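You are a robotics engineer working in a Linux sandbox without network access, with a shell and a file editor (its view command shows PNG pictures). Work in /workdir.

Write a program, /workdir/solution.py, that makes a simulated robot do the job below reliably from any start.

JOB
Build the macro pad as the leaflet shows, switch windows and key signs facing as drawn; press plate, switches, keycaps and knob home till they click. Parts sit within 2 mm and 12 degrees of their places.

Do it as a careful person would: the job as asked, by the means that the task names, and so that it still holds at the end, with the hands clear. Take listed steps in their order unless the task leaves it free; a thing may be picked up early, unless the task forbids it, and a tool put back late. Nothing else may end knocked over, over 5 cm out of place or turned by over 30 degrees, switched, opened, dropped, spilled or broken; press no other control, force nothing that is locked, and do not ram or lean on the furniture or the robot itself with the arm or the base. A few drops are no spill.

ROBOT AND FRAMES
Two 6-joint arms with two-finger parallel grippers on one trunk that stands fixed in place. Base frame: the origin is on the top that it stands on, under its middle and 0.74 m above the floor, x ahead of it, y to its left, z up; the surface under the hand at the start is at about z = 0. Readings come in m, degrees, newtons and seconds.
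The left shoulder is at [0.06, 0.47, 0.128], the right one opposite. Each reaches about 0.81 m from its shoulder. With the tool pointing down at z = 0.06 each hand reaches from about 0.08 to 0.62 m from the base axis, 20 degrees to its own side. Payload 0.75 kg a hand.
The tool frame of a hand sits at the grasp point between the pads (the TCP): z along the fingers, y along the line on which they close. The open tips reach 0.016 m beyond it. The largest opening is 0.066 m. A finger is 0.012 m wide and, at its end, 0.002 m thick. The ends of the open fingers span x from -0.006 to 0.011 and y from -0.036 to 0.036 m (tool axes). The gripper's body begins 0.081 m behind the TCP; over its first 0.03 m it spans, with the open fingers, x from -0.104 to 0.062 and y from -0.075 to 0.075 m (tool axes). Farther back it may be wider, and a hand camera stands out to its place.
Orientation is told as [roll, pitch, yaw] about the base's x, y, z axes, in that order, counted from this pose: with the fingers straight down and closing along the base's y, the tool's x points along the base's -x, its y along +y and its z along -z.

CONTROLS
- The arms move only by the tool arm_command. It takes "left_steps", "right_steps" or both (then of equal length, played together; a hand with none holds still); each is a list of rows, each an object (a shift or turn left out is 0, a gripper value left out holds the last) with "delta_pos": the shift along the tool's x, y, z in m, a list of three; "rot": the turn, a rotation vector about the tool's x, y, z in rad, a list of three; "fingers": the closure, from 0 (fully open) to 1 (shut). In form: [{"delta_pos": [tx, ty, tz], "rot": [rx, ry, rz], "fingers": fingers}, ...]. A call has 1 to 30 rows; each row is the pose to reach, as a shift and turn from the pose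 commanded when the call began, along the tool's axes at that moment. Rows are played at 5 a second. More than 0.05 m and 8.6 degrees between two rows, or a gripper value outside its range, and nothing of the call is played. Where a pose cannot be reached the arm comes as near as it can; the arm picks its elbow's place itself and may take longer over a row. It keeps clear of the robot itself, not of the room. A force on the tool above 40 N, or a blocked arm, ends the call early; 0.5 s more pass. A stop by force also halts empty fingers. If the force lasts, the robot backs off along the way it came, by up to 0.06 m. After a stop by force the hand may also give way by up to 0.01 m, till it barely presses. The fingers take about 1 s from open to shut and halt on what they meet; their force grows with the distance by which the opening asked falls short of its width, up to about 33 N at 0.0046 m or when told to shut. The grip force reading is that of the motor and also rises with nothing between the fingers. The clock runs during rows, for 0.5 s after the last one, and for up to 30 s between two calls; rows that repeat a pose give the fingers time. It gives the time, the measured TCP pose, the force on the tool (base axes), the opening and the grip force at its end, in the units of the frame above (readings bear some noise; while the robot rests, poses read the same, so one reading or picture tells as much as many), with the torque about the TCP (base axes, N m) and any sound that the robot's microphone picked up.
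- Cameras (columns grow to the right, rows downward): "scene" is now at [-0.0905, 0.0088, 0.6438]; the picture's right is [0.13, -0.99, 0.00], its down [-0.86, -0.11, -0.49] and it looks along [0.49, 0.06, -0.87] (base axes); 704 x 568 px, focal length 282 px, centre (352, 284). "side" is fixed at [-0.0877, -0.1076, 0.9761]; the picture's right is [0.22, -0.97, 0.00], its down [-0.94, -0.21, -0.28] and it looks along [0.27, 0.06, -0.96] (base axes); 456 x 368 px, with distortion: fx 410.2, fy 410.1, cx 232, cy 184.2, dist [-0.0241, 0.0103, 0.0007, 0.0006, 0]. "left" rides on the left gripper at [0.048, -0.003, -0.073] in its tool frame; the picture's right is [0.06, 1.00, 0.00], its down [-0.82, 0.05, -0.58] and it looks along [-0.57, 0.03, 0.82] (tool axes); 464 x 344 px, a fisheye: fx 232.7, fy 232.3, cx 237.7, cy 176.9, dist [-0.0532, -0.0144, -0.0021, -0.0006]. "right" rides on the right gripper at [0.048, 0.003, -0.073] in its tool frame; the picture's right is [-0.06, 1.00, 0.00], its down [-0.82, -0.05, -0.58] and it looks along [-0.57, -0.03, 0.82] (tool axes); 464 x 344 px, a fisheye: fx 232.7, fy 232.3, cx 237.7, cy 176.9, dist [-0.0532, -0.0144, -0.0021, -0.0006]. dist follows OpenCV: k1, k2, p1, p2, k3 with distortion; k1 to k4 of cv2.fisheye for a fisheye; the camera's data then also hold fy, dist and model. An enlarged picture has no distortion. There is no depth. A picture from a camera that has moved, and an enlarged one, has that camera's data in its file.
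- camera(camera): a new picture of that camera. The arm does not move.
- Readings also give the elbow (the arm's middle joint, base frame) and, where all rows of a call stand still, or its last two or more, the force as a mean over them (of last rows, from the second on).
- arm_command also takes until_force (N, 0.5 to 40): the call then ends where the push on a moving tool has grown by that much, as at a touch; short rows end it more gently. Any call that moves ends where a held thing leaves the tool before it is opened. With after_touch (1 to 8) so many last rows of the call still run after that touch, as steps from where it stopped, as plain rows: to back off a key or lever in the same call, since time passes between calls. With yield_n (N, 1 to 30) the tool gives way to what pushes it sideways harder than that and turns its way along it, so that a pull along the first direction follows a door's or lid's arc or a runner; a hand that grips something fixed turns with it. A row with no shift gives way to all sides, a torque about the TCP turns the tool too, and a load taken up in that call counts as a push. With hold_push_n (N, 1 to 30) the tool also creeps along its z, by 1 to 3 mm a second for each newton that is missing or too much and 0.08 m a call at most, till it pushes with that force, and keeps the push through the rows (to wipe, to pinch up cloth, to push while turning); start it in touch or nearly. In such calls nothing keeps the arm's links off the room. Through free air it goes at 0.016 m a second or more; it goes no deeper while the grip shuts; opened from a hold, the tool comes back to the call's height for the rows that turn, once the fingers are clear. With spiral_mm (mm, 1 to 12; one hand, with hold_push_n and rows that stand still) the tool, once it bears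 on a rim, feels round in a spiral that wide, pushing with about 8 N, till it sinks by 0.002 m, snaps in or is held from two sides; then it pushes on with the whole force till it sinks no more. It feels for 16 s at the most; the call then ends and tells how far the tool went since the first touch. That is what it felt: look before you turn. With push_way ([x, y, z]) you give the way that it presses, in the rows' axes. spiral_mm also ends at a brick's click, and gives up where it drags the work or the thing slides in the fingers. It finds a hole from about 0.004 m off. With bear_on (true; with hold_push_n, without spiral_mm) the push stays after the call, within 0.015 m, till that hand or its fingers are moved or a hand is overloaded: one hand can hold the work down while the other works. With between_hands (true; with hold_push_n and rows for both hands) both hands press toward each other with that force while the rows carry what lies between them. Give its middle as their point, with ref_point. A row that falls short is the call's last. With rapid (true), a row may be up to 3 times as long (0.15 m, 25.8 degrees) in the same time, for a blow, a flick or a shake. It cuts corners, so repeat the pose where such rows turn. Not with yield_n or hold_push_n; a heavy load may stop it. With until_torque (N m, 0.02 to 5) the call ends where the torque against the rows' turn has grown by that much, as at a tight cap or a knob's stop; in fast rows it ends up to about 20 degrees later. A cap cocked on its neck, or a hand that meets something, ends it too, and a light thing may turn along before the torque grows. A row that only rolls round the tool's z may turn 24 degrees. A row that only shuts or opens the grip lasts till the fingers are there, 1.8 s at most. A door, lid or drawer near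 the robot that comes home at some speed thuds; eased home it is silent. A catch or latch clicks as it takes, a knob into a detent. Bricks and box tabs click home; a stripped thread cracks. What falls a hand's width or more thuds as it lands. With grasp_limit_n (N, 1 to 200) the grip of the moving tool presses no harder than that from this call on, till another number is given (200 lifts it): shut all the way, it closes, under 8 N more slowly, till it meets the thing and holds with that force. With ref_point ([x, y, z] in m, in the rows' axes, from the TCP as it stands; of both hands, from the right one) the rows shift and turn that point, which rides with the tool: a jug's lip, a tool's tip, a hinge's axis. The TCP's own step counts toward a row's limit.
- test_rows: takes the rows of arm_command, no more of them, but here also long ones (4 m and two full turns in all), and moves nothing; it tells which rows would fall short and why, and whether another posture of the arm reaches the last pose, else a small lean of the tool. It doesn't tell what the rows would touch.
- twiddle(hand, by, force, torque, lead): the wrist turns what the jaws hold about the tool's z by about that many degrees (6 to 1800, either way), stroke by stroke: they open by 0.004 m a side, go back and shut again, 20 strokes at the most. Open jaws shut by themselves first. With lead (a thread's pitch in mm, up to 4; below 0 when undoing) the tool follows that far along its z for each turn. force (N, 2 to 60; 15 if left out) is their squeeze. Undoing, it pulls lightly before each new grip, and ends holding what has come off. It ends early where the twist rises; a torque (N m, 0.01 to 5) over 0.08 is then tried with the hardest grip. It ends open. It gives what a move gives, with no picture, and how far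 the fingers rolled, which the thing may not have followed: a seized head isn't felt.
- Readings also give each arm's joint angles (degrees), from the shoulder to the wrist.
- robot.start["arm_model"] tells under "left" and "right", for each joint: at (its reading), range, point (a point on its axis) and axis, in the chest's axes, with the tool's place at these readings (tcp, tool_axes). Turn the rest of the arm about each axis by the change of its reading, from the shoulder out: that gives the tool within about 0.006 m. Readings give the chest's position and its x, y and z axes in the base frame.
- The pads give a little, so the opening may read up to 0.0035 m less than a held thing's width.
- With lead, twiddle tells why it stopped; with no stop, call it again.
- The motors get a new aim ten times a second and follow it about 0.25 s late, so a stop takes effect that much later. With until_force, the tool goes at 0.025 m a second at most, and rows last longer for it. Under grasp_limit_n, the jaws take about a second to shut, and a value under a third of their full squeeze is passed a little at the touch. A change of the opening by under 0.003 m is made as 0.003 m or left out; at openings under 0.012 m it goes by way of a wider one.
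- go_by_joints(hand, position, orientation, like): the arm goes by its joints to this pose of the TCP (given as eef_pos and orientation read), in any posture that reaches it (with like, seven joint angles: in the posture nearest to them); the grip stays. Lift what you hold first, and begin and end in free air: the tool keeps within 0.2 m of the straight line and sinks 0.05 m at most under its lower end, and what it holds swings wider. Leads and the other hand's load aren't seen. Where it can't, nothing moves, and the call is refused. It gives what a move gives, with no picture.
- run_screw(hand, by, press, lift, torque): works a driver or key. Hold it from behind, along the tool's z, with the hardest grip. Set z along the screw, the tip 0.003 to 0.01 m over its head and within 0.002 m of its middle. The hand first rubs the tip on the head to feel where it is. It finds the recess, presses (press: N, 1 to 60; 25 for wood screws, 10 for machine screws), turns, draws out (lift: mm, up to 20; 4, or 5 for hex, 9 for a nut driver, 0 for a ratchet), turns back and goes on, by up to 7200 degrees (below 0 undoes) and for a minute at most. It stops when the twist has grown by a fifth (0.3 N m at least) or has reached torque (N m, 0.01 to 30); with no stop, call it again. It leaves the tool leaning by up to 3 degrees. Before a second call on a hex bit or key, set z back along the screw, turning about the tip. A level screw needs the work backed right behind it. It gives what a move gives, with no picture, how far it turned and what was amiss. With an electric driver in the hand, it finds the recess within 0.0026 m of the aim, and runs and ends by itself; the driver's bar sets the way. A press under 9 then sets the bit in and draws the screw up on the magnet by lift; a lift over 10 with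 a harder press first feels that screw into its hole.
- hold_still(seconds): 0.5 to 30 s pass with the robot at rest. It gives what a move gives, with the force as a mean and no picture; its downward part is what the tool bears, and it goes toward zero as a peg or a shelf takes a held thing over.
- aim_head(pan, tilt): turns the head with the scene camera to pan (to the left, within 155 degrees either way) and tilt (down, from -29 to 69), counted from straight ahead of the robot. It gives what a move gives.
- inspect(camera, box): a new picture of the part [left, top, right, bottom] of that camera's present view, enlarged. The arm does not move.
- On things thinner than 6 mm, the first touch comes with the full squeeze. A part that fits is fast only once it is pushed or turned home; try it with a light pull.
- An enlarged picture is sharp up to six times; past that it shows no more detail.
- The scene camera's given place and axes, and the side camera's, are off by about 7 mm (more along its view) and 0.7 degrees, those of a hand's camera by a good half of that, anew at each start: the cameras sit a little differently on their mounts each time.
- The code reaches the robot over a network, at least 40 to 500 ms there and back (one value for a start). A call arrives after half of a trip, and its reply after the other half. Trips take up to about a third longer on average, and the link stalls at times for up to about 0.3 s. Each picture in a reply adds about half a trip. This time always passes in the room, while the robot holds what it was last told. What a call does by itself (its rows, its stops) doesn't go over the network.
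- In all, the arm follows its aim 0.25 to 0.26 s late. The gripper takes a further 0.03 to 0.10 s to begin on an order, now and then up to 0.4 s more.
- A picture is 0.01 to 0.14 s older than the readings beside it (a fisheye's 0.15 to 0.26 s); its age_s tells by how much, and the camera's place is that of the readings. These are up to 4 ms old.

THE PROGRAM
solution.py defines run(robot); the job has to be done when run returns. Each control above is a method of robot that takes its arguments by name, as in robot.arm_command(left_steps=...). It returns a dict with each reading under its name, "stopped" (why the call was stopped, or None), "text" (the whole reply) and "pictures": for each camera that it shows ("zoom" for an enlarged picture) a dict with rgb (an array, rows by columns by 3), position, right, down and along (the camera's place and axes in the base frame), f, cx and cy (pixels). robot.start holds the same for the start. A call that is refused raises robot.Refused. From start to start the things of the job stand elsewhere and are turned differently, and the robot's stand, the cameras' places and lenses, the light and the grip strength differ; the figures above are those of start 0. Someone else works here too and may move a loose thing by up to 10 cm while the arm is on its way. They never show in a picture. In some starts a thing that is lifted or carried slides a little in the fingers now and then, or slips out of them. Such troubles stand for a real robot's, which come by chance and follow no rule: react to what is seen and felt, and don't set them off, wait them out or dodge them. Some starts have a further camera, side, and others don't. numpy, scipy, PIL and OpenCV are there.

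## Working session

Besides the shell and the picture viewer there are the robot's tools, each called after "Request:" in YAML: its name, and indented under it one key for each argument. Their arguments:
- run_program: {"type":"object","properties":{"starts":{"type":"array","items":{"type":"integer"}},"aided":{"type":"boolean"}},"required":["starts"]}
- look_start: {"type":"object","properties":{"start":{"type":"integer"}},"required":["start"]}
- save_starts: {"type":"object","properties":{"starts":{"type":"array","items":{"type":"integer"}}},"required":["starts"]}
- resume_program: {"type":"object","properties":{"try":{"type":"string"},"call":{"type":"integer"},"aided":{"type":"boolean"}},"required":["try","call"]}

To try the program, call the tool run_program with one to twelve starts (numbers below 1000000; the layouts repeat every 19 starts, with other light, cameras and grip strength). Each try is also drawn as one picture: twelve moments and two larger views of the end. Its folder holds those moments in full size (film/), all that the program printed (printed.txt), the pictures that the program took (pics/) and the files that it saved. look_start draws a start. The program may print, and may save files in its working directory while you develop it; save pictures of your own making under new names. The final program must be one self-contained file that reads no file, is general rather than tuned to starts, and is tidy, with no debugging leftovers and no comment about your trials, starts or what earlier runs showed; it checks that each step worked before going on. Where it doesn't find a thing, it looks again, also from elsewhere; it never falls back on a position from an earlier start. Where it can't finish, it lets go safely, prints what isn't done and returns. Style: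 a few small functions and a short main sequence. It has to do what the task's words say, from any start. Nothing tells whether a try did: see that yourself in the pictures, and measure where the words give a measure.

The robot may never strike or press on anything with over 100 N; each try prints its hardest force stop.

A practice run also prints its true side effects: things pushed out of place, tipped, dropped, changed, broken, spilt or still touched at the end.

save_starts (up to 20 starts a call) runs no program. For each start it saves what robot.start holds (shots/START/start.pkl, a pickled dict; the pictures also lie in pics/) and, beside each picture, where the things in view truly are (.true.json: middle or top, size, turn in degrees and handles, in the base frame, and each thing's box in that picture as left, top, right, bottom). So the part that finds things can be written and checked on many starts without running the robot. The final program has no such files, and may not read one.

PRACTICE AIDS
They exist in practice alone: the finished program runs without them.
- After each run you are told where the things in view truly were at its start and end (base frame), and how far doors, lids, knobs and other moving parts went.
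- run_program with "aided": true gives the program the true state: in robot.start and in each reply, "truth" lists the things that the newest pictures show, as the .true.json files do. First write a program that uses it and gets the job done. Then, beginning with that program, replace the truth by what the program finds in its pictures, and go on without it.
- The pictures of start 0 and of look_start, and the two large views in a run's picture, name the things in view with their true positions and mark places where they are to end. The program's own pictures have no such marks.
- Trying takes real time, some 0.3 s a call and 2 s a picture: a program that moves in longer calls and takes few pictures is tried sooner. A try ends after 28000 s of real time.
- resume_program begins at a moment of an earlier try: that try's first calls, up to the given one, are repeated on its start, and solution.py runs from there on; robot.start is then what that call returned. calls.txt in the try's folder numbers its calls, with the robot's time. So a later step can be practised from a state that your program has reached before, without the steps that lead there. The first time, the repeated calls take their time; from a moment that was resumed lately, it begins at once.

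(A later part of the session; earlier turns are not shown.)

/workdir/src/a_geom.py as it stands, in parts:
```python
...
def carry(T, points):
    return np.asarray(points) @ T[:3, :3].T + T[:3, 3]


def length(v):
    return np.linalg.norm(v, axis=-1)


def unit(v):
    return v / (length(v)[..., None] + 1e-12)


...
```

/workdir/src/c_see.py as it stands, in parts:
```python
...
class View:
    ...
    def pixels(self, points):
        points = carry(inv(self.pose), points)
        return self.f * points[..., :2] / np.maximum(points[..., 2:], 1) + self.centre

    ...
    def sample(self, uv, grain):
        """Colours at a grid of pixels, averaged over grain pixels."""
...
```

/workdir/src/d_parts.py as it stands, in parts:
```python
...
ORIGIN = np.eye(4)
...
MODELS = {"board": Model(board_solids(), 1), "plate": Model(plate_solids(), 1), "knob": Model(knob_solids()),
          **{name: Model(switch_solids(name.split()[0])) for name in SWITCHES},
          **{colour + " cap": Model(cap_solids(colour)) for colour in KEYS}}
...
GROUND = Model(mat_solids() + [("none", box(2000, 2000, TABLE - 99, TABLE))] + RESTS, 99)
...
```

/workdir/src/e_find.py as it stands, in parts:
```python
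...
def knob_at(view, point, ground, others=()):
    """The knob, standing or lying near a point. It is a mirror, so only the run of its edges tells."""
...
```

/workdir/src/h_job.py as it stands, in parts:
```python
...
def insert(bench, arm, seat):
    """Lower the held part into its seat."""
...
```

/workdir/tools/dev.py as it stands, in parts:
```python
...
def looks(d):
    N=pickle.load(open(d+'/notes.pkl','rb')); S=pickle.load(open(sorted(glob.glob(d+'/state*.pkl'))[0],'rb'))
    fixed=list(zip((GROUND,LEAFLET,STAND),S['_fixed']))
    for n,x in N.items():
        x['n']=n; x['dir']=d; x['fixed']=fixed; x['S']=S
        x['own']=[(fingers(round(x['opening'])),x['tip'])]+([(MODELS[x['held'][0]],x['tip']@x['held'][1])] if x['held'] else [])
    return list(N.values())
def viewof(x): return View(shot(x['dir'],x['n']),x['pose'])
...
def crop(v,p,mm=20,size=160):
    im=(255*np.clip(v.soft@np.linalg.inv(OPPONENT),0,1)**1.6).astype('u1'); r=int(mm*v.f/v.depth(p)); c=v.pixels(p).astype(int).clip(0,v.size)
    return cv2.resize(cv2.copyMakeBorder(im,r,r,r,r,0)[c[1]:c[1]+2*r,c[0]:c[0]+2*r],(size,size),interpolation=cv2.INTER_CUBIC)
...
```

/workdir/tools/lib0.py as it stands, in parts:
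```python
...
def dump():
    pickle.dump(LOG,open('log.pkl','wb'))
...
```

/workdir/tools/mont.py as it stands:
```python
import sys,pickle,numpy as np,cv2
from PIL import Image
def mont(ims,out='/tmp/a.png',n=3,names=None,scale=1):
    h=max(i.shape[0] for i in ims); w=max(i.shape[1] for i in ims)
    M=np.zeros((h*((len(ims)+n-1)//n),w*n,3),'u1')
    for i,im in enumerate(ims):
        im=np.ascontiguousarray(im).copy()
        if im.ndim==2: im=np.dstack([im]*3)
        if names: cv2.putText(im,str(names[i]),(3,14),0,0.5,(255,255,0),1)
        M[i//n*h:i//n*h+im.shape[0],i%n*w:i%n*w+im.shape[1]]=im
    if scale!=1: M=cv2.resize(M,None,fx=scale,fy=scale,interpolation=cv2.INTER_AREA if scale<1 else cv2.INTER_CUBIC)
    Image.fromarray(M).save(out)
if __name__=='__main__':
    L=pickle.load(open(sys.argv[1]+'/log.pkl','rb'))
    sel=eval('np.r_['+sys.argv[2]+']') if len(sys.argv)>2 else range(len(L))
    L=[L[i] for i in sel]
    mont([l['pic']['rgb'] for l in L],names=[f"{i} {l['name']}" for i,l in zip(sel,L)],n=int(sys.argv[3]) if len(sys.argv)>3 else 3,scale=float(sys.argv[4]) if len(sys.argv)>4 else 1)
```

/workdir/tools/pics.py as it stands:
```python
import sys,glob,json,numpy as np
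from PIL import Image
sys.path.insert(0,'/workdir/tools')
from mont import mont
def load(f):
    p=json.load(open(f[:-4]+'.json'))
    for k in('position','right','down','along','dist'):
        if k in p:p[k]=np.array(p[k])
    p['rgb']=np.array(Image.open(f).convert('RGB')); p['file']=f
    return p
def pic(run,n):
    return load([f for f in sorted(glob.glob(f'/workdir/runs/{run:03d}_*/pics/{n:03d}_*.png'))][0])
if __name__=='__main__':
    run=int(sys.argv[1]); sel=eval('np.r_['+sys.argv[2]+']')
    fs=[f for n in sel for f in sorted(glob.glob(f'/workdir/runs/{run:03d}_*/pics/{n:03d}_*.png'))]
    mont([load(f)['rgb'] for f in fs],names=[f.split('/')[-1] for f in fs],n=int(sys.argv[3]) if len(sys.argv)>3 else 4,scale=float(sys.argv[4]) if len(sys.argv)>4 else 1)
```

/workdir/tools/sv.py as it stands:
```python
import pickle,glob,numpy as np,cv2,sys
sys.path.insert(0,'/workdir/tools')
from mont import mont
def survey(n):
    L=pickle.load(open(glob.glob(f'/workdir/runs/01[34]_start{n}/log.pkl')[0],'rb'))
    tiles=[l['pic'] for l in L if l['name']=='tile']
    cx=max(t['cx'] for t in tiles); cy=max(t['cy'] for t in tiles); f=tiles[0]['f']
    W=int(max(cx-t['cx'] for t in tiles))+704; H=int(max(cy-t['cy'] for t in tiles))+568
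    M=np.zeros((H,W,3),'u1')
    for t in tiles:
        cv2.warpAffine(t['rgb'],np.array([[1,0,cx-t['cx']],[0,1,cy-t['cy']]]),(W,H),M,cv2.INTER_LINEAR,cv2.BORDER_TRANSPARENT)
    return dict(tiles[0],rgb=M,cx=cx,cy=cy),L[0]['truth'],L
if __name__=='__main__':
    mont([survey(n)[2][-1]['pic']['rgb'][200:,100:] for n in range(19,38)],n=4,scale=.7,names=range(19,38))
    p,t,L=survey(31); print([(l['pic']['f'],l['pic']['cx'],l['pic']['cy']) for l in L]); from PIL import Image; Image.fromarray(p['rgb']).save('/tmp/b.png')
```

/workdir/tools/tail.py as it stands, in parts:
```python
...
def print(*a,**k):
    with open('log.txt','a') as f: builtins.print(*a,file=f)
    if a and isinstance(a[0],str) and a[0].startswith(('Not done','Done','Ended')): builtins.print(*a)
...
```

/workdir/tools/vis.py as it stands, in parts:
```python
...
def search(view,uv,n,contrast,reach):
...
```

View /tmp/a.png

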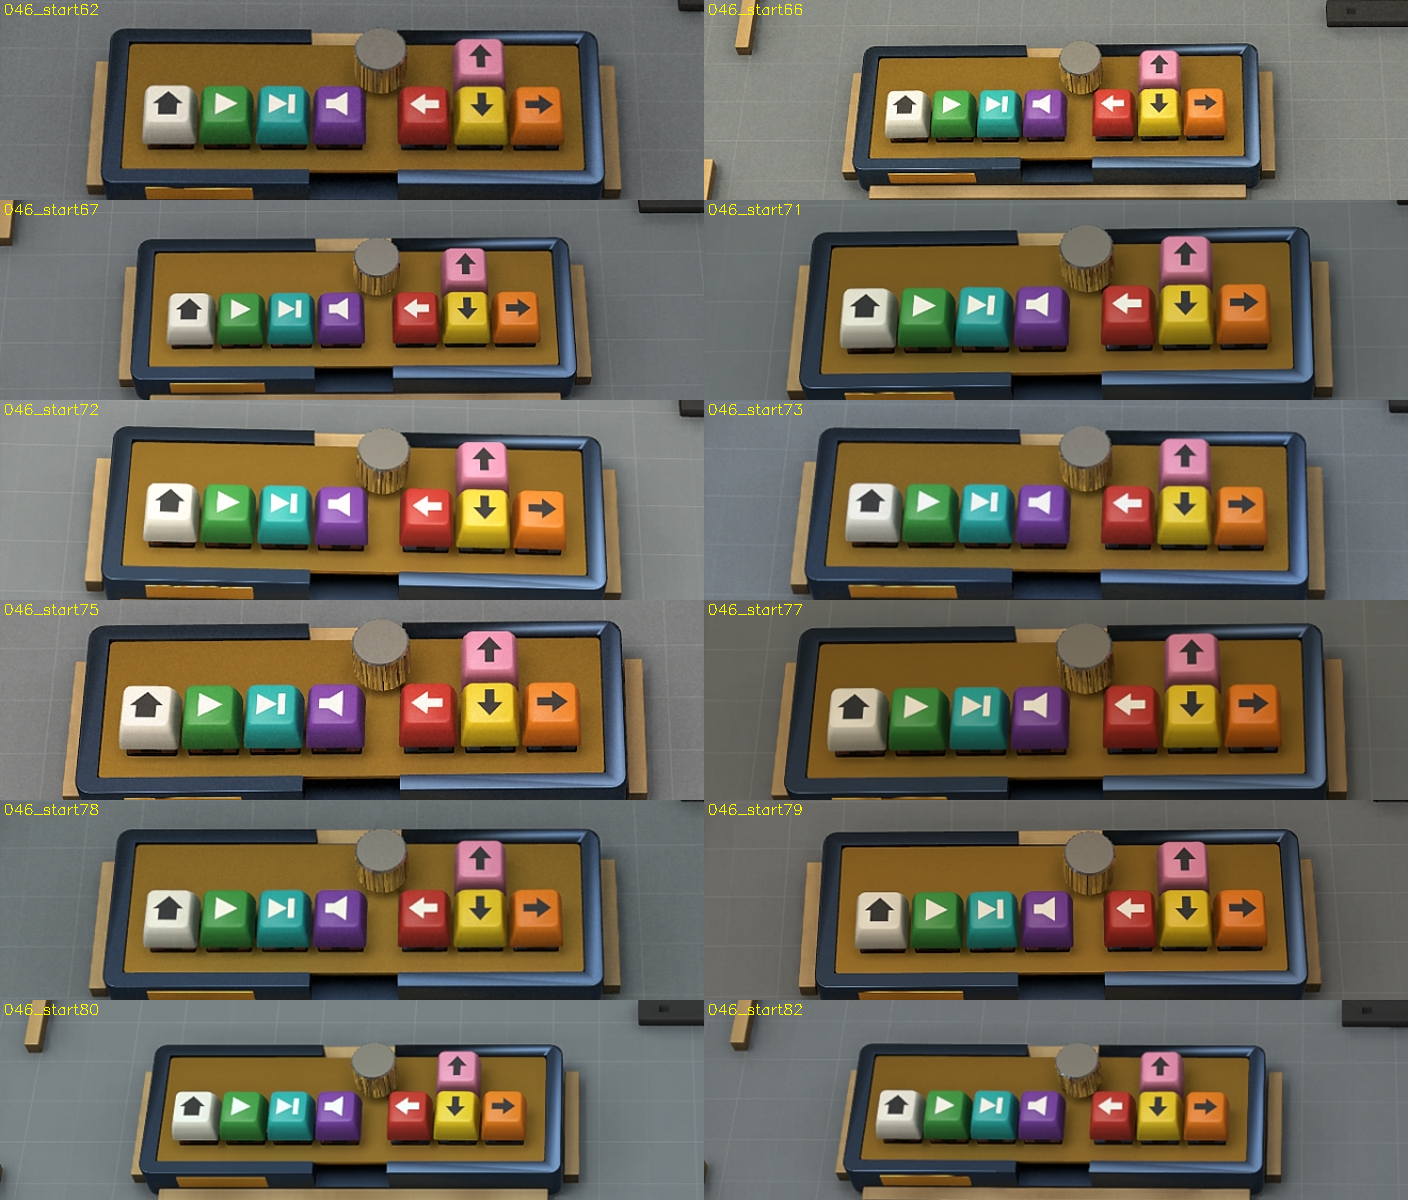

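```bash
cd /workdir; sed -n 160,232p runs/046_start80/log.txt | cut -c1-190; echo; python3 - <<'E'
import glob,re
for f in sorted(glob.glob('runs/046_start*/log.txt')):
    steps=open(f).read().split('== checkpoint')[1:20]
    last=[(re.findall('HEARD.*?(snap|pop)',s) or ['-'])[-1] for s in steps]
    print(f.split('/')[1],sum(x=='snap' for x in last),[i for i,x in enumerate(last) if x!='snap'],'pops',open(f).read().count('heard: pop'),'thuds',open(f).read().count('thud'))
E
```

```text
    438 held [ 0.02 -0.26 -1.05  0.54 -1.6  -1.18] 0.85 w 14.4
    438 set down [-39.24  79.28 -11.73  29.36  12.21  44.04] tilt 31
    445 landed tip [-37.09  76.86 -13.49] F [-0.2 -1.   1.2] w 14.4 t 711 stopped in row 4 (left hand): F; the commanded pos
    miss [-1.14 -0.13  0.78]
    456 left scan [-39.  79. -11.] red switch 0.96 [-41.  81. -11.] t32;
    456 grip 37 left  lean 32 in part 0
    464 again [ 0.51 -0.07  1.16 -0.64 -0.66  0.34] 0.92 t31
    464 grip 29 left  lean 31 in part 0
      settled 1 [-0.67 -0.24 -0.89 -0.01 -0.24 -0.17]
    miss [-0.08 -0.06 -0.13] [-0.6 -1.4  1.3]
    472 held [-0.15  0.68  0.98  0.76  0.33  0.14] 0.83 w 14.4
    479 held [-0.08 -0.1  -0.49  0.05 -0.27  0.15] 0.69 w 14.4
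    481 pad [ 0.39 -0.38 -0.13 -0.  ] 0.74
      settled 1 [ 0.33  0.05  0.63 -0.08  0.16  0.24]
    484 reach tip [-5.69 -9.91  0.23] F [-0.8 -1.4 -3.5] w 14.4 t 760 stopped in row 4 (left hand): F; the commanded pos
    part off [-0.81 -0.22  1.38 -0.15  0.11  0.02]
   HEARD 485 heard: snap
    485 push tip [-5.77 -9.95 -0.63] F [ 3.3 -5.1 14.2] w 14.4 t 762 
    part off [-0.91 -0.28  0.53  0.83 -1.22  0.2 ]
   HEARD 487 heard: pop
    490 pad [-0.47 -0.25 -0.03 -0.1 ] 0.74
    490 seated [-0.45 -0.34  0.31 -0.33 -0.21  0.29] off 0.7 0.72 clicks 0
      settled 2 [ 0.19  0.07 -0.35  0.03  0.12  0.13]
    497 touch tip [-4.38 -9.71 10.76] F [-0.4  0.   3.3] w 0.0 t 775 stopped in row 3 (left hand): F; the commanded pos
   HEARD 498 heard: snap
    498 press 14 tip [ -4.95 -10.09   9.69] F [ 4.1 -4.7 15.8] w 0.0 t 777 
== checkpoint 499 built 6 cpu 242
=== step 6 blue switch attempt 0 call 499
    506 left scan [ 79. 149. -20.] blue switch 0.63 [ 78. 148. -20.] t4;
    506 grip 46 right  lean 12 in part 12
    516 again [2.83 1.32 2.32 4.59 0.56 0.32] 0.69 t0
    516 grip 10 left  lean 0 in part 0
    525 again [-3.31  1.04  1.47  0.41  0.52 -0.02] 0.78 t1
    525 grip 1 left  lean 1 in part 0
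      settled 2 [-0.37  0.41 -0.31 -0.06 -0.14  0.1 ]
    miss [-0.04 -0.37  2.16] [-1.9  3.2  0.7]
    536 held [ 0.09  0.15 -0.14 -0.25 -0.87 -0.3 ] 0.72 w 14.4
    542 held [-0.13 -0.03  0.03 -0.08  0.16 -0.09] 0.83 w 14.4
    544 pad [-0.1   1.04  0.39  0.14] 0.74
      settled 4 [-0.11  0.38 -0.98  0.04 -0.29  0.18]
    553 reach tip [22.98 -9.57 -0.16] F [-0.9  1.6 -0.4] w 14.4 t 854 stopped in row 4 (left hand): F; the commanded pos
    part off [-0.68 -0.01  4.58  0.06  0.29  0.  ]
    554 spiral tip [23.32 -8.88 -0.55] F [ 1.5 -4.9  9.4] w 14.4 t 871  the left tool went since the first touch: [0.0008, -0.0006, 0.0]
    part off [-0.42  0.67  4.19  0.13 -0.58 -0.83]
    557 held [ 0.21  0.23  0.9   0.04  0.24 -0.16] 0.81 w 14.4
    559 pad [0.05 0.05 0.02 0.12] 0.73
      settled 5 [-0.17 -0.44 -0.55  0.1  -0.15  0.12]
    570 reach tip [ 23.57 -10.25  -0.36] F [-0.2  1.3 -0.6] w 14.4 t 886 stopped in row 4 (left hand): F; the commanded pos
    part off [-0.24 -0.68  4.58 -0.11 -0.06 -0.05]
    571 spiral tip [24.27 -9.91 -0.48] F [ 3.  -5.3  8.9] w 14.4 t 904  the left tool went since the first touch: [0.0007, -0.0007, 0.0001]
    part off [ 0.41 -0.38  4.45  0.37 -0.65 -0.77]
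    574 held [ 0.23  0.2   0.7   0.04 -0.    0.07] 0.81 w 14.4
    576 pad [ 0.02 -0.04  0.1   0.04] 0.74
      settled 6 [-0.38  0.22 -1.02 -0.34 -0.06  0.17]
    589 reach tip [ 22.18 -11.16  -0.07] F [-1.4  2.7 -0.4] w 14.4 t 921 stopped in row 4 (left hand): F; the commanded pos
    part off [-1.54 -1.6   4.77 -0.07  0.54 -0.28]
    590 spiral tip [ 23.29 -10.77  -0.57] F [ 0.5  1.9 10.5] w 14.4 t 938  the left tool went since the first touch: [0.0001, -0.0006, 0.0]
    part off [-0.53 -1.22  4.26  0.11 -0.54 -0.92]
    593 held [ 0.19  0.12  1.19  0.09 -0.14 -0.01] 0.81 w 14.4
    595 pad [ 0.17  0.13 -0.    0.05] 0.74
      settled 3 [ 0.43 -0.14  0.22 -0.03 -0.09  0.12]
    602 reach tip [23.63 -9.96 -0.51] F [-1.1  0.9 -0.2] w 14.4 t 950 stopped in row 4 (left hand): F; the commanded pos
    part off [-0.16 -0.39  4.42 -0.08  0.1   0.06]
    603 spiral tip [23.68 -9.86 -0.78] F [ 2.9 -6.5  9.1] w 14.4 t 968  the left tool went since the first touch: [0.0003, -0.0002, 0.0]
    part off [-0.16 -0.28  4.14 -0.18 -0.5   0.24]
blue switch: it does not go in
=== step 6 blue switch attempt 1 call 603
    605 set down [-20.   80.  -11.4   0.   -0.  180. ] tilt 0
    611 landed tip [-21.33  78.75 -16.52] F [-1.5  1.6  0. ] w 14.4 t 983 stopped in row 4 (left hand): F; the commanded pos
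    miss [-1.36  1.27  0.19]
    622 left scan [-20.  80. -10.] blue switch 0.84 [-22.  80. -10.] t4;
    622 grip 4 left  lean 4 in part 0
    630 again [-0.48  0.21  0.54 -2.61  3.01  0.  ] 0.89 t0

046_start62 18 [0] pops 0 thuds 0
046_start66 18 [0] pops 0 thuds 0
046_start67 18 [0] pops 0 thuds 0
046_start71 18 [0] pops 0 thuds 0
046_start72 18 [0] pops 0 thuds 0
046_start73 18 [0] pops 0 thuds 0
046_start75 18 [0] pops 0 thuds 0
046_start77 18 [0] pops 0 thuds 0
046_start78 18 [0] pops 0 thuds 0
046_start79 18 [0] pops 0 thuds 1
046_start80 18 [0] pops 1 thuds 0
046_start82 18 [0] pops 0 thuds 0
```

```bash
cd /workdir; sed -n 405,435p runs/046_start80/log.txt | cut -c1-190; echo ...; sed -n 500,560p runs/046_start80/log.txt | cut -c1-200; echo; sed -n 466,525p runs/046_start72/log.txt | cut -c1-170
```

```text
    1251 left scan [ 39.  81. -11.] knob 0.46 [ 12. 113. -12.] t0; knob 0.41 [ 36.  80. -10.] t90;
survey red cap 0.86 [338. -91.]; green cap 0.82 [219. -48.]; teal cap 0.81 [276.   2.]; orange cap 0.80 [ 33. -58.]; yellow cap 0.76 [  71. -160.]; purple cap 0.76 [237.   2.]; pink cap 0.50
    1268 left scan [   2. -124.  -24.] pink cap 0.64 [   3. -124.  -24.] t180;
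    1278 right scan [197. 220. -20.] white cap 0.36 [189. 226. -19.] t96;
    1287 left scan [ 36.  80. -10.] knob 0.45 [ 12. 111. -12.] t0; knob 0.43 [ 36.  80. -10.] t90;
    1294 left scan [-274.  -98.  -10.]
    1299 left scan [-241. -100.  -10.]
    1306 left scan [ 12. 113. -12.] knob 0.58 [ 13. 111. -12.] t0; white cap 0.57 [ 38.  78. -10.] t121;
    1306 grip 195 left  lean 44 in part 78
    1314 again [ -0.57  13.77 -16.4  -34.51  11.88  25.72] 0.36 t158
    1314 grip 263 left  lean 16 in part 150
    1321 again [  -5.32    1.5     0.19 -110.18 -138.68   26.21] 0.13 t6
white cap: it is not where it was seen
=== step 10 white cap attempt 1 call 1321
    1328 left scan [ 53.  59. -12.] white cap 0.61 [36. 82. -8.] t92;
    1328 grip 224 left  lean 43 in part 72
    1334 again [  -4.8    -4.28   -8.85  -25.35   61.17 -138.29] 0.33 t142
    1334 grip 218 left  lean 41 in part 102
    1342 again [ -6.96  11.45  -3.42  -8.32  -8.   -66.79] 0.42 t153
    1342 grip 229 left  lean 40 in part 114
    1346 again [  4.81  -8.25   4.23   0.43   4.07 -16.56] 0.29 t149
white cap: it is not where it was seen
=== step 10 white cap attempt 2 call 1346
    1354 left scan [ 53.  66. -12.] white cap 0.50 [ 37.  80. -11.] t97;
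    1354 grip 176 left  lean 43 in part 54
    1361 again [ -3.29   0.22 -12.   -38.76  51.84 -62.04] 0.29 t158
white cap: it is not where it was seen
=== step 10 white cap attempt 3 call 1361
    1370 left scan [ 37.  80. -11.] white cap 0.64 [ 37.  80. -11.] t106; knob 0.47 [ 13. 113. -12.] t0;
    1370 grip 191 left  lean 28 in part 78
    1378 again [-3.23  1.13  0.88  3.44  1.77 90.86] 0.45 t109
...
    1514 press 36 tip [-42.97 -14.75  16.6 ] F [-1.8  2.7  1.5] w 0.4 t 2464 stopped in row 4 (left hand): the force on the too
== checkpoint 1515 built 12 cpu 736
=== step 12 teal cap attempt 0 call 1515
    1523 right scan [276.   2. -14.] teal cap 0.90 [276.  -3. -14.] t2; purple cap 0.81 [237.  -3. -14.] t1; knob 0.34 [261.  49. -10.] t90;
    1523 grip 64 right  lean 19 in part 18
    1529 again [ 0.95  0.77 -0.36 -0.63 -0.34  0.54] 0.88 t1
    1529 grip 57 right  lean 19 in part 18
      settled 1 [-0.21 -0.03  0.6   0.09  0.02  0.04]
    miss [-0.19  0.65 -2.47] [ 1.1  1.4 12.1]
    1537 held [-0.37 -0.41  2.79 -0.34  0.22 -1.46] 0.71 w 16.8
    1544 held [ 0.19  0.05  0.04  0.62 -0.16  0.4 ] 0.76 w 16.8
    1546 pad [-1.01  0.04  2.16 -0.07] 0.75
      unsettled right [ 3.23  1.04 -3.42 -0.17  0.5   0.2 ] [ 65.32  50.23  44.06  12.12  70.41 159.23] [ 65.29  50.28  43.26  12.16  70.62 159.5 ] [ 65.09  49.49  43.08  12.36  70.17 159.46]
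teal cap: the hand does not get there
=== step 12 teal cap attempt 1 call 1560
    1562 set down [ 40.    80.   -19.44   0.     0.   -45.  ] tilt 0
   REFUSED 1564 go_by_joints it found no way there; nothing moved [0.35 0.05 0.13] [  -6.69   18.01 -142.66]
   REFUSED 1564 go_by_joints it found no way there; nothing moved [0.32 0.08 0.13] [  6.17 -17.89  59.55]
   REFUSED 1566 go_by_joints it found no way there; nothing moved [0.35 0.05 0.13] [  -6.69   18.01 -142.66]
    1571 landed tip [ 41.02  78.15 -16.58] F [-2.6 -2.9 -0.2] w 16.8 t 2544 stopped in row 4 (right hand): F; the commanded po
    miss [-0.64 -0.81 -0.92]
    1584 left scan [ 40.  80. -14.] teal cap 0.97 [ 41.  81. -14.] t1; knob 0.54 [ 15. 114. -12.] t0;
    1584 grip 3 left  lean 1 in part 0
    1588 again [-0.03 -0.72  0.76  0.06  1.18  0.01] 0.86 t1
    1588 grip 1 left  lean 1 in part 0
      settled 1 [ 0.25 -0.04 -0.02 -0.1  -0.11 -0.08]
    miss [-0.47 -0.17 -0.5 ] [ 0.3 -1.7  1.5]
    1596 held [0.81 0.29 1.5  0.14 0.72 0.33] 0.73 w 16.4
    1603 held [ 0.1  -0.39 -0.35 -1.2  -0.12 -0.62] 0.75 w 16.4
    1605 pad [ 1.07  0.83  0.44 -0.22] 0.82
      settled 2 [-0.29 -0.16  0.09 -0.08 -0.23 -0.09]
    1610 reach tip [-23.58  -9.92   8.7 ] F [ 0.7  0.3 -2.3] w 16.4 t 2596 stopped in row 3 (left hand): F; the commanded pos
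    part off [-0.15 -0.19  0.76  0.07 -0.03 -0.14]
    1611 push tip [-23.88 -10.08   8.23] F [ 4.3 -3.5 13.8] w 16.4 t 2598 
    part off [-0.41 -0.32  0.28  1.04 -1.55 -0.18]
    1616 pad [ 0.25  0.12 -0.14 -0.02] 0.82
    1616 seated [ 0.12  0.1  -0.17  0.86 -0.35 -0.01] off 0.4 0.91 clicks 0
      settled 1 [-0.12  0.3  -0.38 -0.06 -0.01 -0.1 ]
    1621 touch tip [-23.92  -9.11  17.61] F [-0.2  0.1  1.9] w 0.0 t 2609 stopped in row 3 (left hand): F; the commanded pos
    1622 press 14 tip [-24.34  -9.25  17.03] F [ 2.2 -2.8 17.3] w 0.0 t 2612 
   HEARD 1623 heard: snap
    1623 press 21 tip [-24.18  -9.16  16.18] F [ 2.1 -4.7 26. ] w 0.0 t 2614 
== checkpoint 1624 built 13 cpu 764
=== step 13 purple cap attempt 0 call 1624
    1633 right scan [237.  -3. -14.] purple cap 0.65 [237.  -0. -14.] t1;
    1633 grip 34 right  lean 13 in part 12
    1639 again [ 1.07  0.71  1.4   0.61 -2.57 -0.08] 0.93 t2
    1639 grip 22 right  lean 10 in part 12
      settled 1 [-0.21  0.39  0.33  0.26 -0.03  0.33]
    miss [ 0.41 -0.21  0.18] [0.9 0.2 1.4]
    1647 held [ 0.57 -0.1   1.3  -0.44 -0.73 -0.35] 0.81 w 16.8
    1653 held [ 0.25  0.25 -0.24  0.56  0.07  0.38] 0.76 w 16.8
    1655 pad [-0.4   0.3   0.76  0.06] 0.77
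      unsettled right [-2.89 -1.13 -4.4   0.34 -0.81 -0.01] [ 65.81  52.57  38.52   9.16  78.06 -19.29] [ 65.77  52.09  38.63   9.2   77.56 -19.3 ] [ 65.97  51.73  37.48   8.99  77.97 -19.03]
purple cap: the hand does not get there
=== step 13 purple cap attempt 1 call 1675
    1677 set down [ 60.    80.   -19.44   0.     0.   -45.  ] tilt 0
    1684 landed tip [ 61.07  78.93 -17.84] F [-1.6 -3.5 -1.6] w 16.8 t 2692 stopped in row 4 (right hand): F; the commanded po
    miss [ 1.71 -0.33 -1.58]
    1697 left scan [ 60.  80. -14.] purple cap 0.94 [ 60.  79. -14.] t2;
    1697 grip 4 left  lean 2 in part 0

    1148 press 14 tip [42.99  8.52 16.51] F [ 2.2  5.3 15.4] w 0.0 t 1656 
   HEARD 1149 heard: snap
    1149 press 21 tip [43.15  8.33 16.47] F [ 3.2  5.6 23.4] w 0.0 t 1659 
== checkpoint 1150 built 18 cpu 360
=== step 18 knob attempt 0 call 1150
    1157 right scan [294. -93. -11.] knob 0.36 [282. -95. -10.] t90;
    1163 right scan [181. 198. -20.]
    1169 right scan [294. -93. -11.] knob 0.45 [291. -88. -11.] t90;
    1169 grip 172 right  lean 36 in part 54
    1175 again [ -0.23   0.89  22.94   0.   -80.    -0.  ] 0.27 t90
knob: it is not where it was seen
=== step 18 knob attempt 1 call 1175
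    1182 right scan [291. -88. -11.] knob 0.36 [290. -88. -10.] t90;
    1187 right scan [291. -88. -11.] knob 0.42 [281. -95. -10.] t90;
    1187 grip 169 right  lean 42 in part 48
    1193 again [   5.45    1.89   27.13  127.28    0.   -127.28] 0.41 t90
    1193 grip 172 right  lean 36 in part 54
    1199 again [  6.32  16.97  17.05  69.28  69.28 -69.28] 0.17 t0
knob: it is not where it was seen
=== step 18 knob attempt 2 call 1199
    1206 right scan [ 279. -115.  -13.] knob 0.34 [279. -95. -10.] t90;
    1209 right scan [ 279. -115.  -13.]
survey knob 0.42 [182. 199.]; knob 0.33 [ 275. -100.]; knob 0.32 [-147.  -35.]; knob 0.32 [-276.  -99.]; knob 0.31 [-41.  72.]; knob 0.31 [-252.  -88.]; knob 0.31 [-245. 
    1227 right scan [182. 199. -20.]
    1233 right scan [ 275. -100.  -10.] knob 0.41 [290. -89. -11.] t90; knob 0.33 [299. -89. -20.] t90;
    1233 grip 234 right rough lean 0 in part 90
    1239 again [2.2  0.95 0.94 0.   0.   0.  ] 0.36 t90
    1239 grip 173 right  lean 36 in part 54
    1245 again [ -16.51   -2.72    5.61 -127.28    0.   -127.28] 0.34 t90
    1245 grip 192 right  lean 12 in part 78
    1251 again [ -7.96  -0.01   7.87 137.89  -0.   115.7 ] 0.27 t90
knob: it is not where it was seen
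=== step 18 knob attempt 3 call 1251
    1258 right scan [283. -91. -10.] knob 0.37 [291. -88. -11.] t90;
    1261 right scan [283. -91. -10.] knob 0.35 [289. -88. -10.] t90;
survey knob 0.46 [257.  94.]; knob 0.42 [181. 197.]; knob 0.33 [ 275. -100.]; knob 0.32 [-147.  -35.]; knob 0.32 [-41.  72.]; knob 0.32 [-276.  -99.]; knob 0.32 [-252.  -
    1279 right scan [257.  94.  -5.] knob 0.35 [282.  70. -10.] t90; knob 0.33 [215.  72. -10.] t90;
    1285 right scan [181. 197. -20.]
    1292 right scan [282.  70. -10.] knob 0.34 [279. 116. -10.] t90;
    1298 right scan [ 275. -100.  -10.] knob 0.41 [290. -89. -11.] t90; knob 0.33 [299. -89. -20.] t90;
    1298 grip 234 right rough lean 0 in part 90
    1304 again [  2.52   0.12   0.38   0.   -10.    -0.  ] 0.35 t90
    1304 grip 230 right rough lean 0 in part 90
      settled 1 [ 0.21  0.29  0.74  0.    0.19 -0.28]
    miss [-0.28  0.02  0.62] [-0.7  0.3  2.1]
    1309 bad grip tip [291.52 -89.56 -15.1 ] F [ 0.1 -0.4  1.9] w 0.0 t 1905 
knob: the fingers do not close on it
=== step 18 knob attempt 4 call 1310
    1317 right scan [291. -89. -11.] knob 0.44 [292. -92. -11.] t90;
    1317 grip 178 right  lean 42 in part 48
    1323 again [-17.82   2.35  28.1    0.    90.     0.  ] 0.43 t90
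    1323 grip 192 right  lean 6 in part 84
    1329 again [  4.7  -16.58   2.21 -69.28 -69.28 -69.28] 0.16 t0
knob: it is not where it was seen
=== step 18 knob attempt 5 call 1329
    1334 right scan [ 281. -113.  -13.] knob 0.38 [284. -95. -10.] t90;
    1337 right scan [ 281. -113.  -13.] knob 0.38 [285. -95. -10.] t90;
survey knob 0.42 [182. 199.]; knob 0.34 [ 275. -100.]; knob 0.32 [-41.  72.]; knob 0.32 [-147.  -35.]; knob 0.32 [-252.  -88.]; knob 0.31 [-245.   46.]; knob 0.31 [-276. 
    1355 right scan [182. 199. -20.]
    1361 right scan [ 275. -100.  -10.]
```

```bash
cd /workdir; for s in 79 82 62 67 75; do echo == $s; awk '/step 18 knob attempt 0/{p=1} p' runs/046_start$s/log.txt | grep "scan\|survey\|again\|^knob\|grip " | cut -c1-150 | head -32; done; echo == 72;  sed -n 525,540p runs/046_start72/log.txt | cut -c1-150
```

```text
== 79
survey knob 0.42 [154. 216.]; knob 0.35 [-276.  -97.]; knob 0.33 [275. -97.]; knob 0.33 [-147.  -34.]; knob 0.31 [-243.  -98.]; knob 0.30 [77. 98.];
    1249 right scan [154. 216. -20.] knob 0.36 [152. 201. -20.] t90;
    1252 right scan [152. 201. -20.] knob 0.39 [152. 201. -20.] t90;
    1263 left scan [-276.  -97.  -10.] knob 0.40 [-269.  -92.  -10.] t90; knob 0.38 [-277.  -92.  -10.] t90;
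    1263 grip 232 left rough lean 0 in part 90
    1267 again [ -6.59   0.12  14.3  180.     0.     0.  ] 0.35 t90
    1267 grip 168 left  lean 42 in part 48
    1274 again [ 26.19   9.11 -47.05   0.   -90.    -0.  ] 0.25 t90
knob: it is not where it was seen
    1282 left scan [-275.  -91.  -10.] knob 0.36 [-281.  -96.  -10.] t90;
    1285 left scan [-275.  -91.  -10.] knob 0.42 [-282.  -93.  -10.] t90; knob 0.34 [-229.  -93.  -10.] t90;
    1285 grip 169 left  lean 42 in part 48
    1292 again [1.29 0.01 5.41 0.   0.   0.  ] 0.36 t90
    1292 grip 161 left  lean 42 in part 48
    1297 bad grip tip [-281.32  -94.67  -12.97] F [-0.2 -0.7 -0.1] w 0.0 t 2154 
knob: the fingers do not close on it
    1307 left scan [-281.  -98.  -10.]
    1310 left scan [-281.  -98.  -10.]
survey knob 0.43 [154. 217.]; knob 0.35 [275. -97.]; knob 0.35 [-276.  -97.]; knob 0.32 [-146.  -34.]; knob 0.31 [-243.  -98.]; knob 0.30 [  30. -261.
    1329 right scan [154. 217. -20.] knob 0.35 [152. 201. -20.] t90;
    1336 right scan [275. -97. -10.] knob 0.39 [287. -90. -10.] t90;
    1343 right scan [152. 201. -20.] knob 0.37 [152. 200. -20.] t90;
    1353 left scan [-276.  -97.  -10.] knob 0.40 [-278.  -95.  -10.] t90;
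    1353 grip 167 left  lean 42 in part 48
    1361 again [-1.17  1.02  1.95  0.    0.    0.  ] 0.24 t90
knob: it is not where it was seen
    1370 left scan [-278.  -95.  -10.]
    1373 left scan [-278.  -95.  -10.] knob 0.37 [-282.  -93.  -10.] t90;
survey knob 0.43 [154. 214.]; knob 0.36 [-276.  -97.]; knob 0.34 [275. -97.]; knob 0.33 [-147.  -34.]; knob 0.31 [77. 97.]; knob 0.30 [-243.  -98.]; k
    1392 right scan [154. 214. -20.] knob 0.37 [152. 203. -20.] t90;
    1395 right scan [152. 203. -20.] knob 0.38 [152. 200. -20.] t90;
    1405 left scan [-276.  -97.  -10.] knob 0.38 [-267.  -96.  -10.] t90; knob 0.36 [-278.  -96.  -10.] t90;
== 82
    1217 right scan [162. 152. -20.] knob 0.48 [157. 151. -20.] t90;
    1217 grip 195 right  lean 0 in part 90
    1225 again [-0.5   0.    0.03  0.    0.    0.  ] 0.49 t90
    1225 grip 190 right  lean 0 in part 90
    1257 left scan [-4. 80. -8.] knob 0.61 [-13.  79. -10.] t90;
    1257 grip 169 left  lean 42 in part 48
    1264 again [   7.66    1.26   13.54 -127.28   -0.    127.28] 0.29 t90
knob: it is not where it was seen
    1273 left scan [-13.  79. -10.] knob 0.50 [-12.  80. -10.] t90;
    1273 grip 171 right  lean 42 in part 48
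    1283 again [  0.93  -1.43  10.05 180.     0.     0.  ] 0.41 t90
    1283 grip 171 left  lean 42 in part 48
    1293 again [-2.01  0.11 -4.22  0.    0.    0.  ] 0.53 t90
    1293 grip 161 left  lean 42 in part 48
    1319 left scan [-20.  80. -11.] knob 0.60 [-21.  83. -12.] t0;
    1319 grip 2 left  lean 0 in part 0
    1323 again [ 0.73 -0.17 -0.    0.    0.    0.  ] 0.32 t0
    1323 grip 0 left  lean 0 in part 0
== 62
survey knob 0.40 [143. 204.]; knob 0.35 [-157.  116.]; knob 0.33 [275. -99.]; knob 0.31 [-252.  -88.]; knob 0.31 [141. 191.];
    1295 right scan [143. 204. -20.] knob 0.38 [133. 194. -20.] t90;
    1298 right scan [133. 194. -20.]
    1307 left scan [-157.  116.  -12.] knob 0.52 [-156.  115.  -12.] t0;
    1307 grip 1 left  lean 0 in part 0
    1311 again [ 0.19 -0.34  0.12  0.    0.    0.  ] 0.40 t0
    1311 grip 0 left  lean 0 in part 0
== 67
survey knob 0.49 [259.  97.]; knob 0.44 [140. 254.]; knob 0.36 [-276.  -97.]; knob 0.35 [275. -98.]; knob 0.35 [-146.  -48.]; knob 0.31 [-15. 105.]; k
    1199 right scan [259.  97. -10.]
    1206 right scan [140. 254. -20.]
    1216 left scan [-276.  -97.  -10.]
    1225 right scan [275. -98. -10.]
    1234 left scan [-146.  -48.   -5.]
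    1239 left scan [-15. 105. -10.] knob 0.37 [-17. 110. -12.] t0;
    1247 left scan [-266.  191.  -20.] knob 0.38 [-281.  196.  -20.] t90;
    1253 left scan [-244.   64.   -4.]
survey knob 0.44 [140. 254.]; knob 0.41 [257.  96.]; knob 0.39 [-276.  -97.]; knob 0.35 [-146.  -51.]; knob 0.34 [275. -98.]; knob 0.31 [-15. 105.];
    1272 right scan [257.  96.  -5.]
    1278 right scan [140. 254. -20.] knob 0.35 [118. 243. -20.] t90;
    1287 left scan [-276.  -97.  -10.]
    1292 left scan [-146.  -51.   -5.]
    1302 right scan [118. 243. -20.] knob 0.34 [122. 243. -20.] t90;
    1308 right scan [275. -98. -10.] knob 0.37 [288. -89. -10.] t90;
    1318 left scan [-15. 105. -10.] knob 0.57 [-17. 110. -12.] t0;
    1318 grip 3 left  lean 0 in part 0
    1322 again [ 0.48 -0.62  0.12  0.    0.    0.  ] 0.49 t0
    1322 grip 0 left  lean 0 in part 0
== 75
survey knob 0.41 [ 52. 142.]; knob 0.37 [ 52. 134.]; knob 0.36 [277. -99.]; knob 0.32 [-251.  -88.]; knob 0.32 [-220.  -99.]; knob 0.30 [-242. -100.];
    1534 left scan [ 52. 142. -22.] knob 0.74 [ 53. 139. -22.] t0;
    1534 grip 18 right  lean 6 in part 6
    1543 again [2.18 1.07 0.14 0.   0.   0.  ] 0.45 t0
    1543 grip 8 right  lean 6 in part 6
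== 72
    1361 right scan [ 275. -100.  -10.]
    1371 left scan [-41.  72. -10.] knob 0.60 [-45.  75. -12.] t0;
    1371 grip 2 left  lean 0 in part 0
    1375 again [-0.31  0.16  0.12  0.    0.    0.  ] 0.49 t0
    1375 grip 0 left  lean 0 in part 0
      settled 1 [-0.08  0.07 -0.39  0.07 -0.06 -0.1 ]
    miss [ 0.34 -0.31  0.7 ] [-1.2  2.   1.5]
    1383 held [ 0.46  0.34 -0.35 -0.46 -0.53  1.84] 0.59 w 16.5
    1390 held [-0.03  0.01 -0.47  0.4  -0.31  0.86] 0.61 w 16.5
    1392 pad [-0.16 -0.4  -0.28 -0.09] 0.80
      settled 3 [-0.24 -0.04  0.23 -0.04 -0.04  0.24]
    1399 reach tip [ 8.68 11.73  8.2 ] F [-1.   2.5 -0.1] w 16.5 t 2032 stopped in row 4 (left hand): F; the commanded pos
    part off [-0.1  -0.26  1.06 -0.24  0.11 -0.03]
    1400 push tip [ 8.68 11.84  7.97] F [ 2.7 -5.  13.7] w 16.5 t 2035 
    part off [ 0.   -0.1   0.84  0.55 -1.39  0.15]
    1405 pad [-0.06  0.15 -0.21 -0.1 ] 0.78
```

```bash
cd /workdir; cat > /tmp/k1.py <<'E'
exec(open('/workdir/tools/dev.py').read())
KN={19:(35,55),20:(-40,70),21:(-43,58),22:(77,100),23:(12,110),24:(-155,110),25:(157,152),26:(-118,115),27:(-87,65),28:(80,92),29:(-17,107),30:(26,65),31:(153,125),32:(-124,125),33:(170,40),34:(-45,73),35:(35,137),36:(14,61),37:(53,135)}
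out=[]
for d in sorted(glob.glob('runs/046_*')+glob.glob('runs/043_*')+glob.glob('runs/034_*'))[int(sys.argv[1])::2]:
    if not glob.glob(d+'/state*.pkl'): continue
    L={x['n']:x for x in looks(d)}; lay=int(d.split('start')[1])%19+19; downs=[KN[lay]]; knobstep=False
    for l in open(d+'/log.txt'):
        knobstep|='step 18' in l
        if knobstep and 'set down' in l: downs.append(np.array(re.search(r'\[(.*?)\]',l)[1].split(),float)[:2])
        m=re.match(r'\s+(\d+) \w+ scan',l)
        if m and int(m[1]) in L:
            for s,p,t in re.findall(r'knob (\S+) \[(.*?)\] t(\d+)',l):
                p=np.array(p.split(),float); x=L[int(m[1])]; v=viewof(x)
                q=knob_at(v,p,[(GROUND,ORIGIN)],x['own'])
                true=min(length(p[:2]-k) for k in downs)<(8 if len(downs)==1 else 16)
                out.append(dict(d=d,n=x['n'],p=p,s=float(s),t=int(t),true=true,pose=q.pose,s2=q.score,knobstep=knobstep,crop=crop(v,q.middle,18,100)))
pickle.dump(out,open('/tmp/k1_%s.pkl'%sys.argv[1],'wb')); print(len(out))
E
(python3 /tmp/k1.py 0 & python3 /tmp/k1.py 1; wait); python3 - <<'E'
import sys,pickle; sys.path.insert(0,'/workdir/tools')
from mont import mont
D=pickle.load(open('/tmp/k1_0.pkl','rb'))+pickle.load(open('/tmp/k1_1.pkl','rb'))
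T=[x for x in D if x['true']]; F=sorted([x for x in D if not x['true']],key=lambda x:-x['s'])
print(len(T),len(F))
S=sorted(T,key=lambda x:x['s'])[:70]+F[:70]
mont([x['crop'] for x in S],n=14,names=['%s%.2f t%d'%('T' if x['true'] else 'f',x['s'],x['t']) for x in S])
E
```

```text
208
214
161 261
```

View /tmp/a.png

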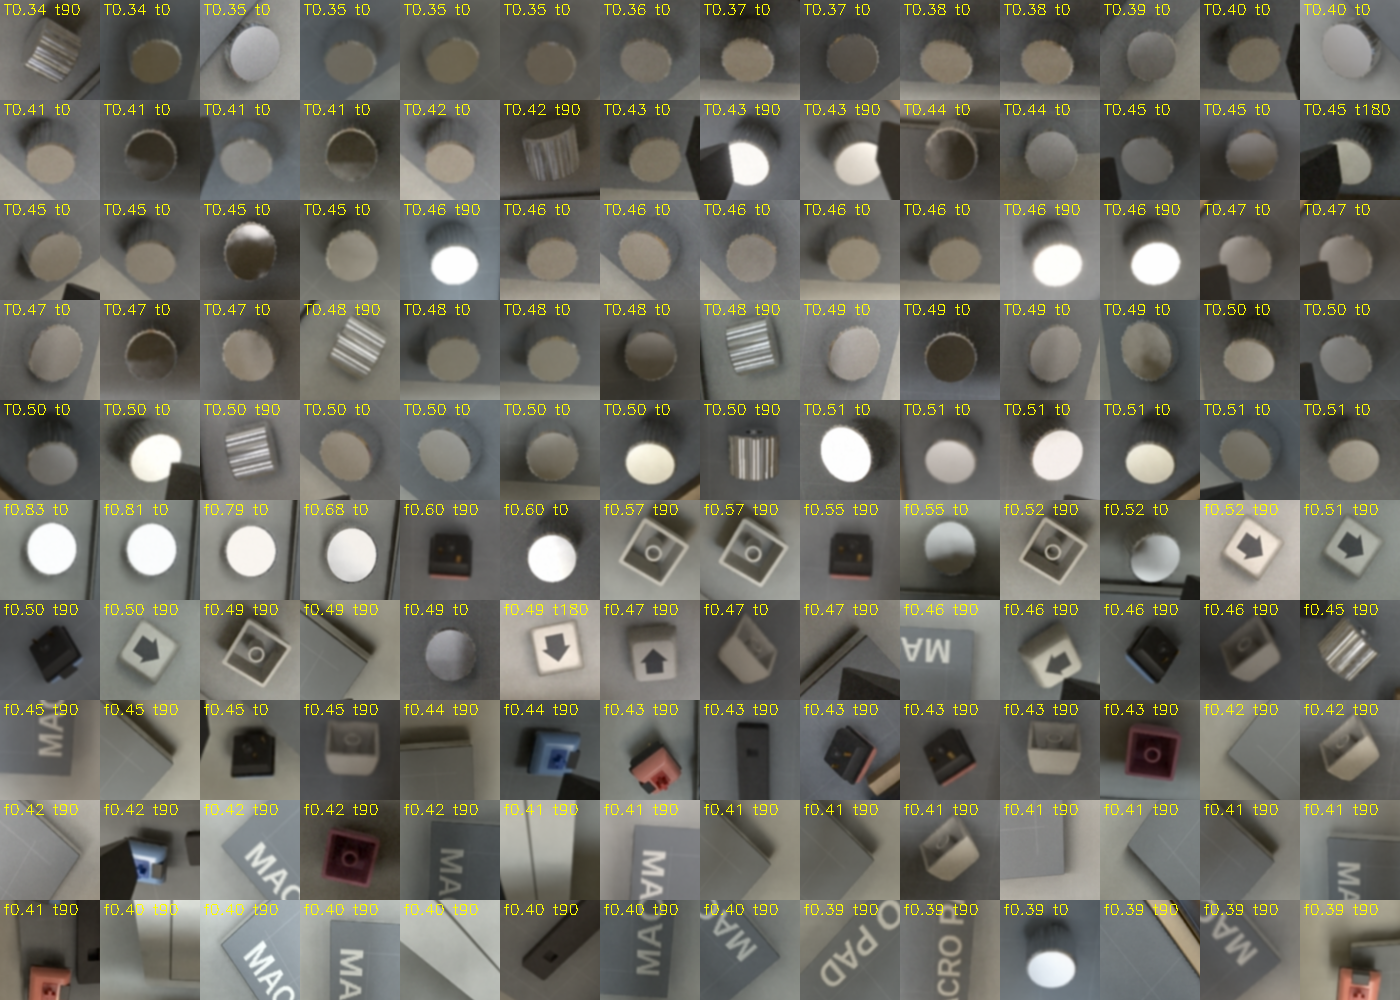

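```bash
cd /workdir; cat > /tmp/k2.py <<'E'
exec(open('/workdir/tools/dev.py').read())
D=[x for x in pickle.load(open('/tmp/k1_0.pkl','rb'))+pickle.load(open('/tmp/k1_1.pkl','rb')) if abs(x['pose'][2,2])<.5]
Ls={}; out=[]
def feat(view,T):
    middle=carry(T,MODELS['knob'].middle); axis=T[:3,2]; across=unit(np.cross(axis,middle-view.pose[:3,3]))
    pts=middle+np.arange(-4,4.1,1)[:,None,None]*axis+np.arange(-6,6.1,.5)[:,None]*across
    s=view.sample(view.pixels(pts),1)[...,0]
    a=np.abs(np.diff(s.mean(0))); b=np.abs(np.diff(s,axis=0)).mean(0)
    return np.median(a)/np.mean(s),np.mean(a)/np.mean(s),np.mean(b)/np.mean(s)
for x in D:
    d=x['d']
    if d not in Ls: Ls[d]={y['n']:y for y in looks(d)}
    x['f']=feat(viewof(Ls[d][x['n']]),x['pose'])
D.sort(key=lambda x:-x['f'][0])
S=D[:42]+[x for x in D[42:] if x['true']][:14]
mont([x['crop'] for x in S],n=14,names=['%s%.0f %.0f %.0f'%('T' if x['true'] else 'f',*np.multiply(x['f'],1000)) for x in S])
print(len(D),np.percentile([x['f'][0] for x in D if not x['true']],[50,75,90,95])*1000)
E
python3 /tmp/k2.py
```

```text
252 [ 8.75 19.62 29.29 41.65]
```

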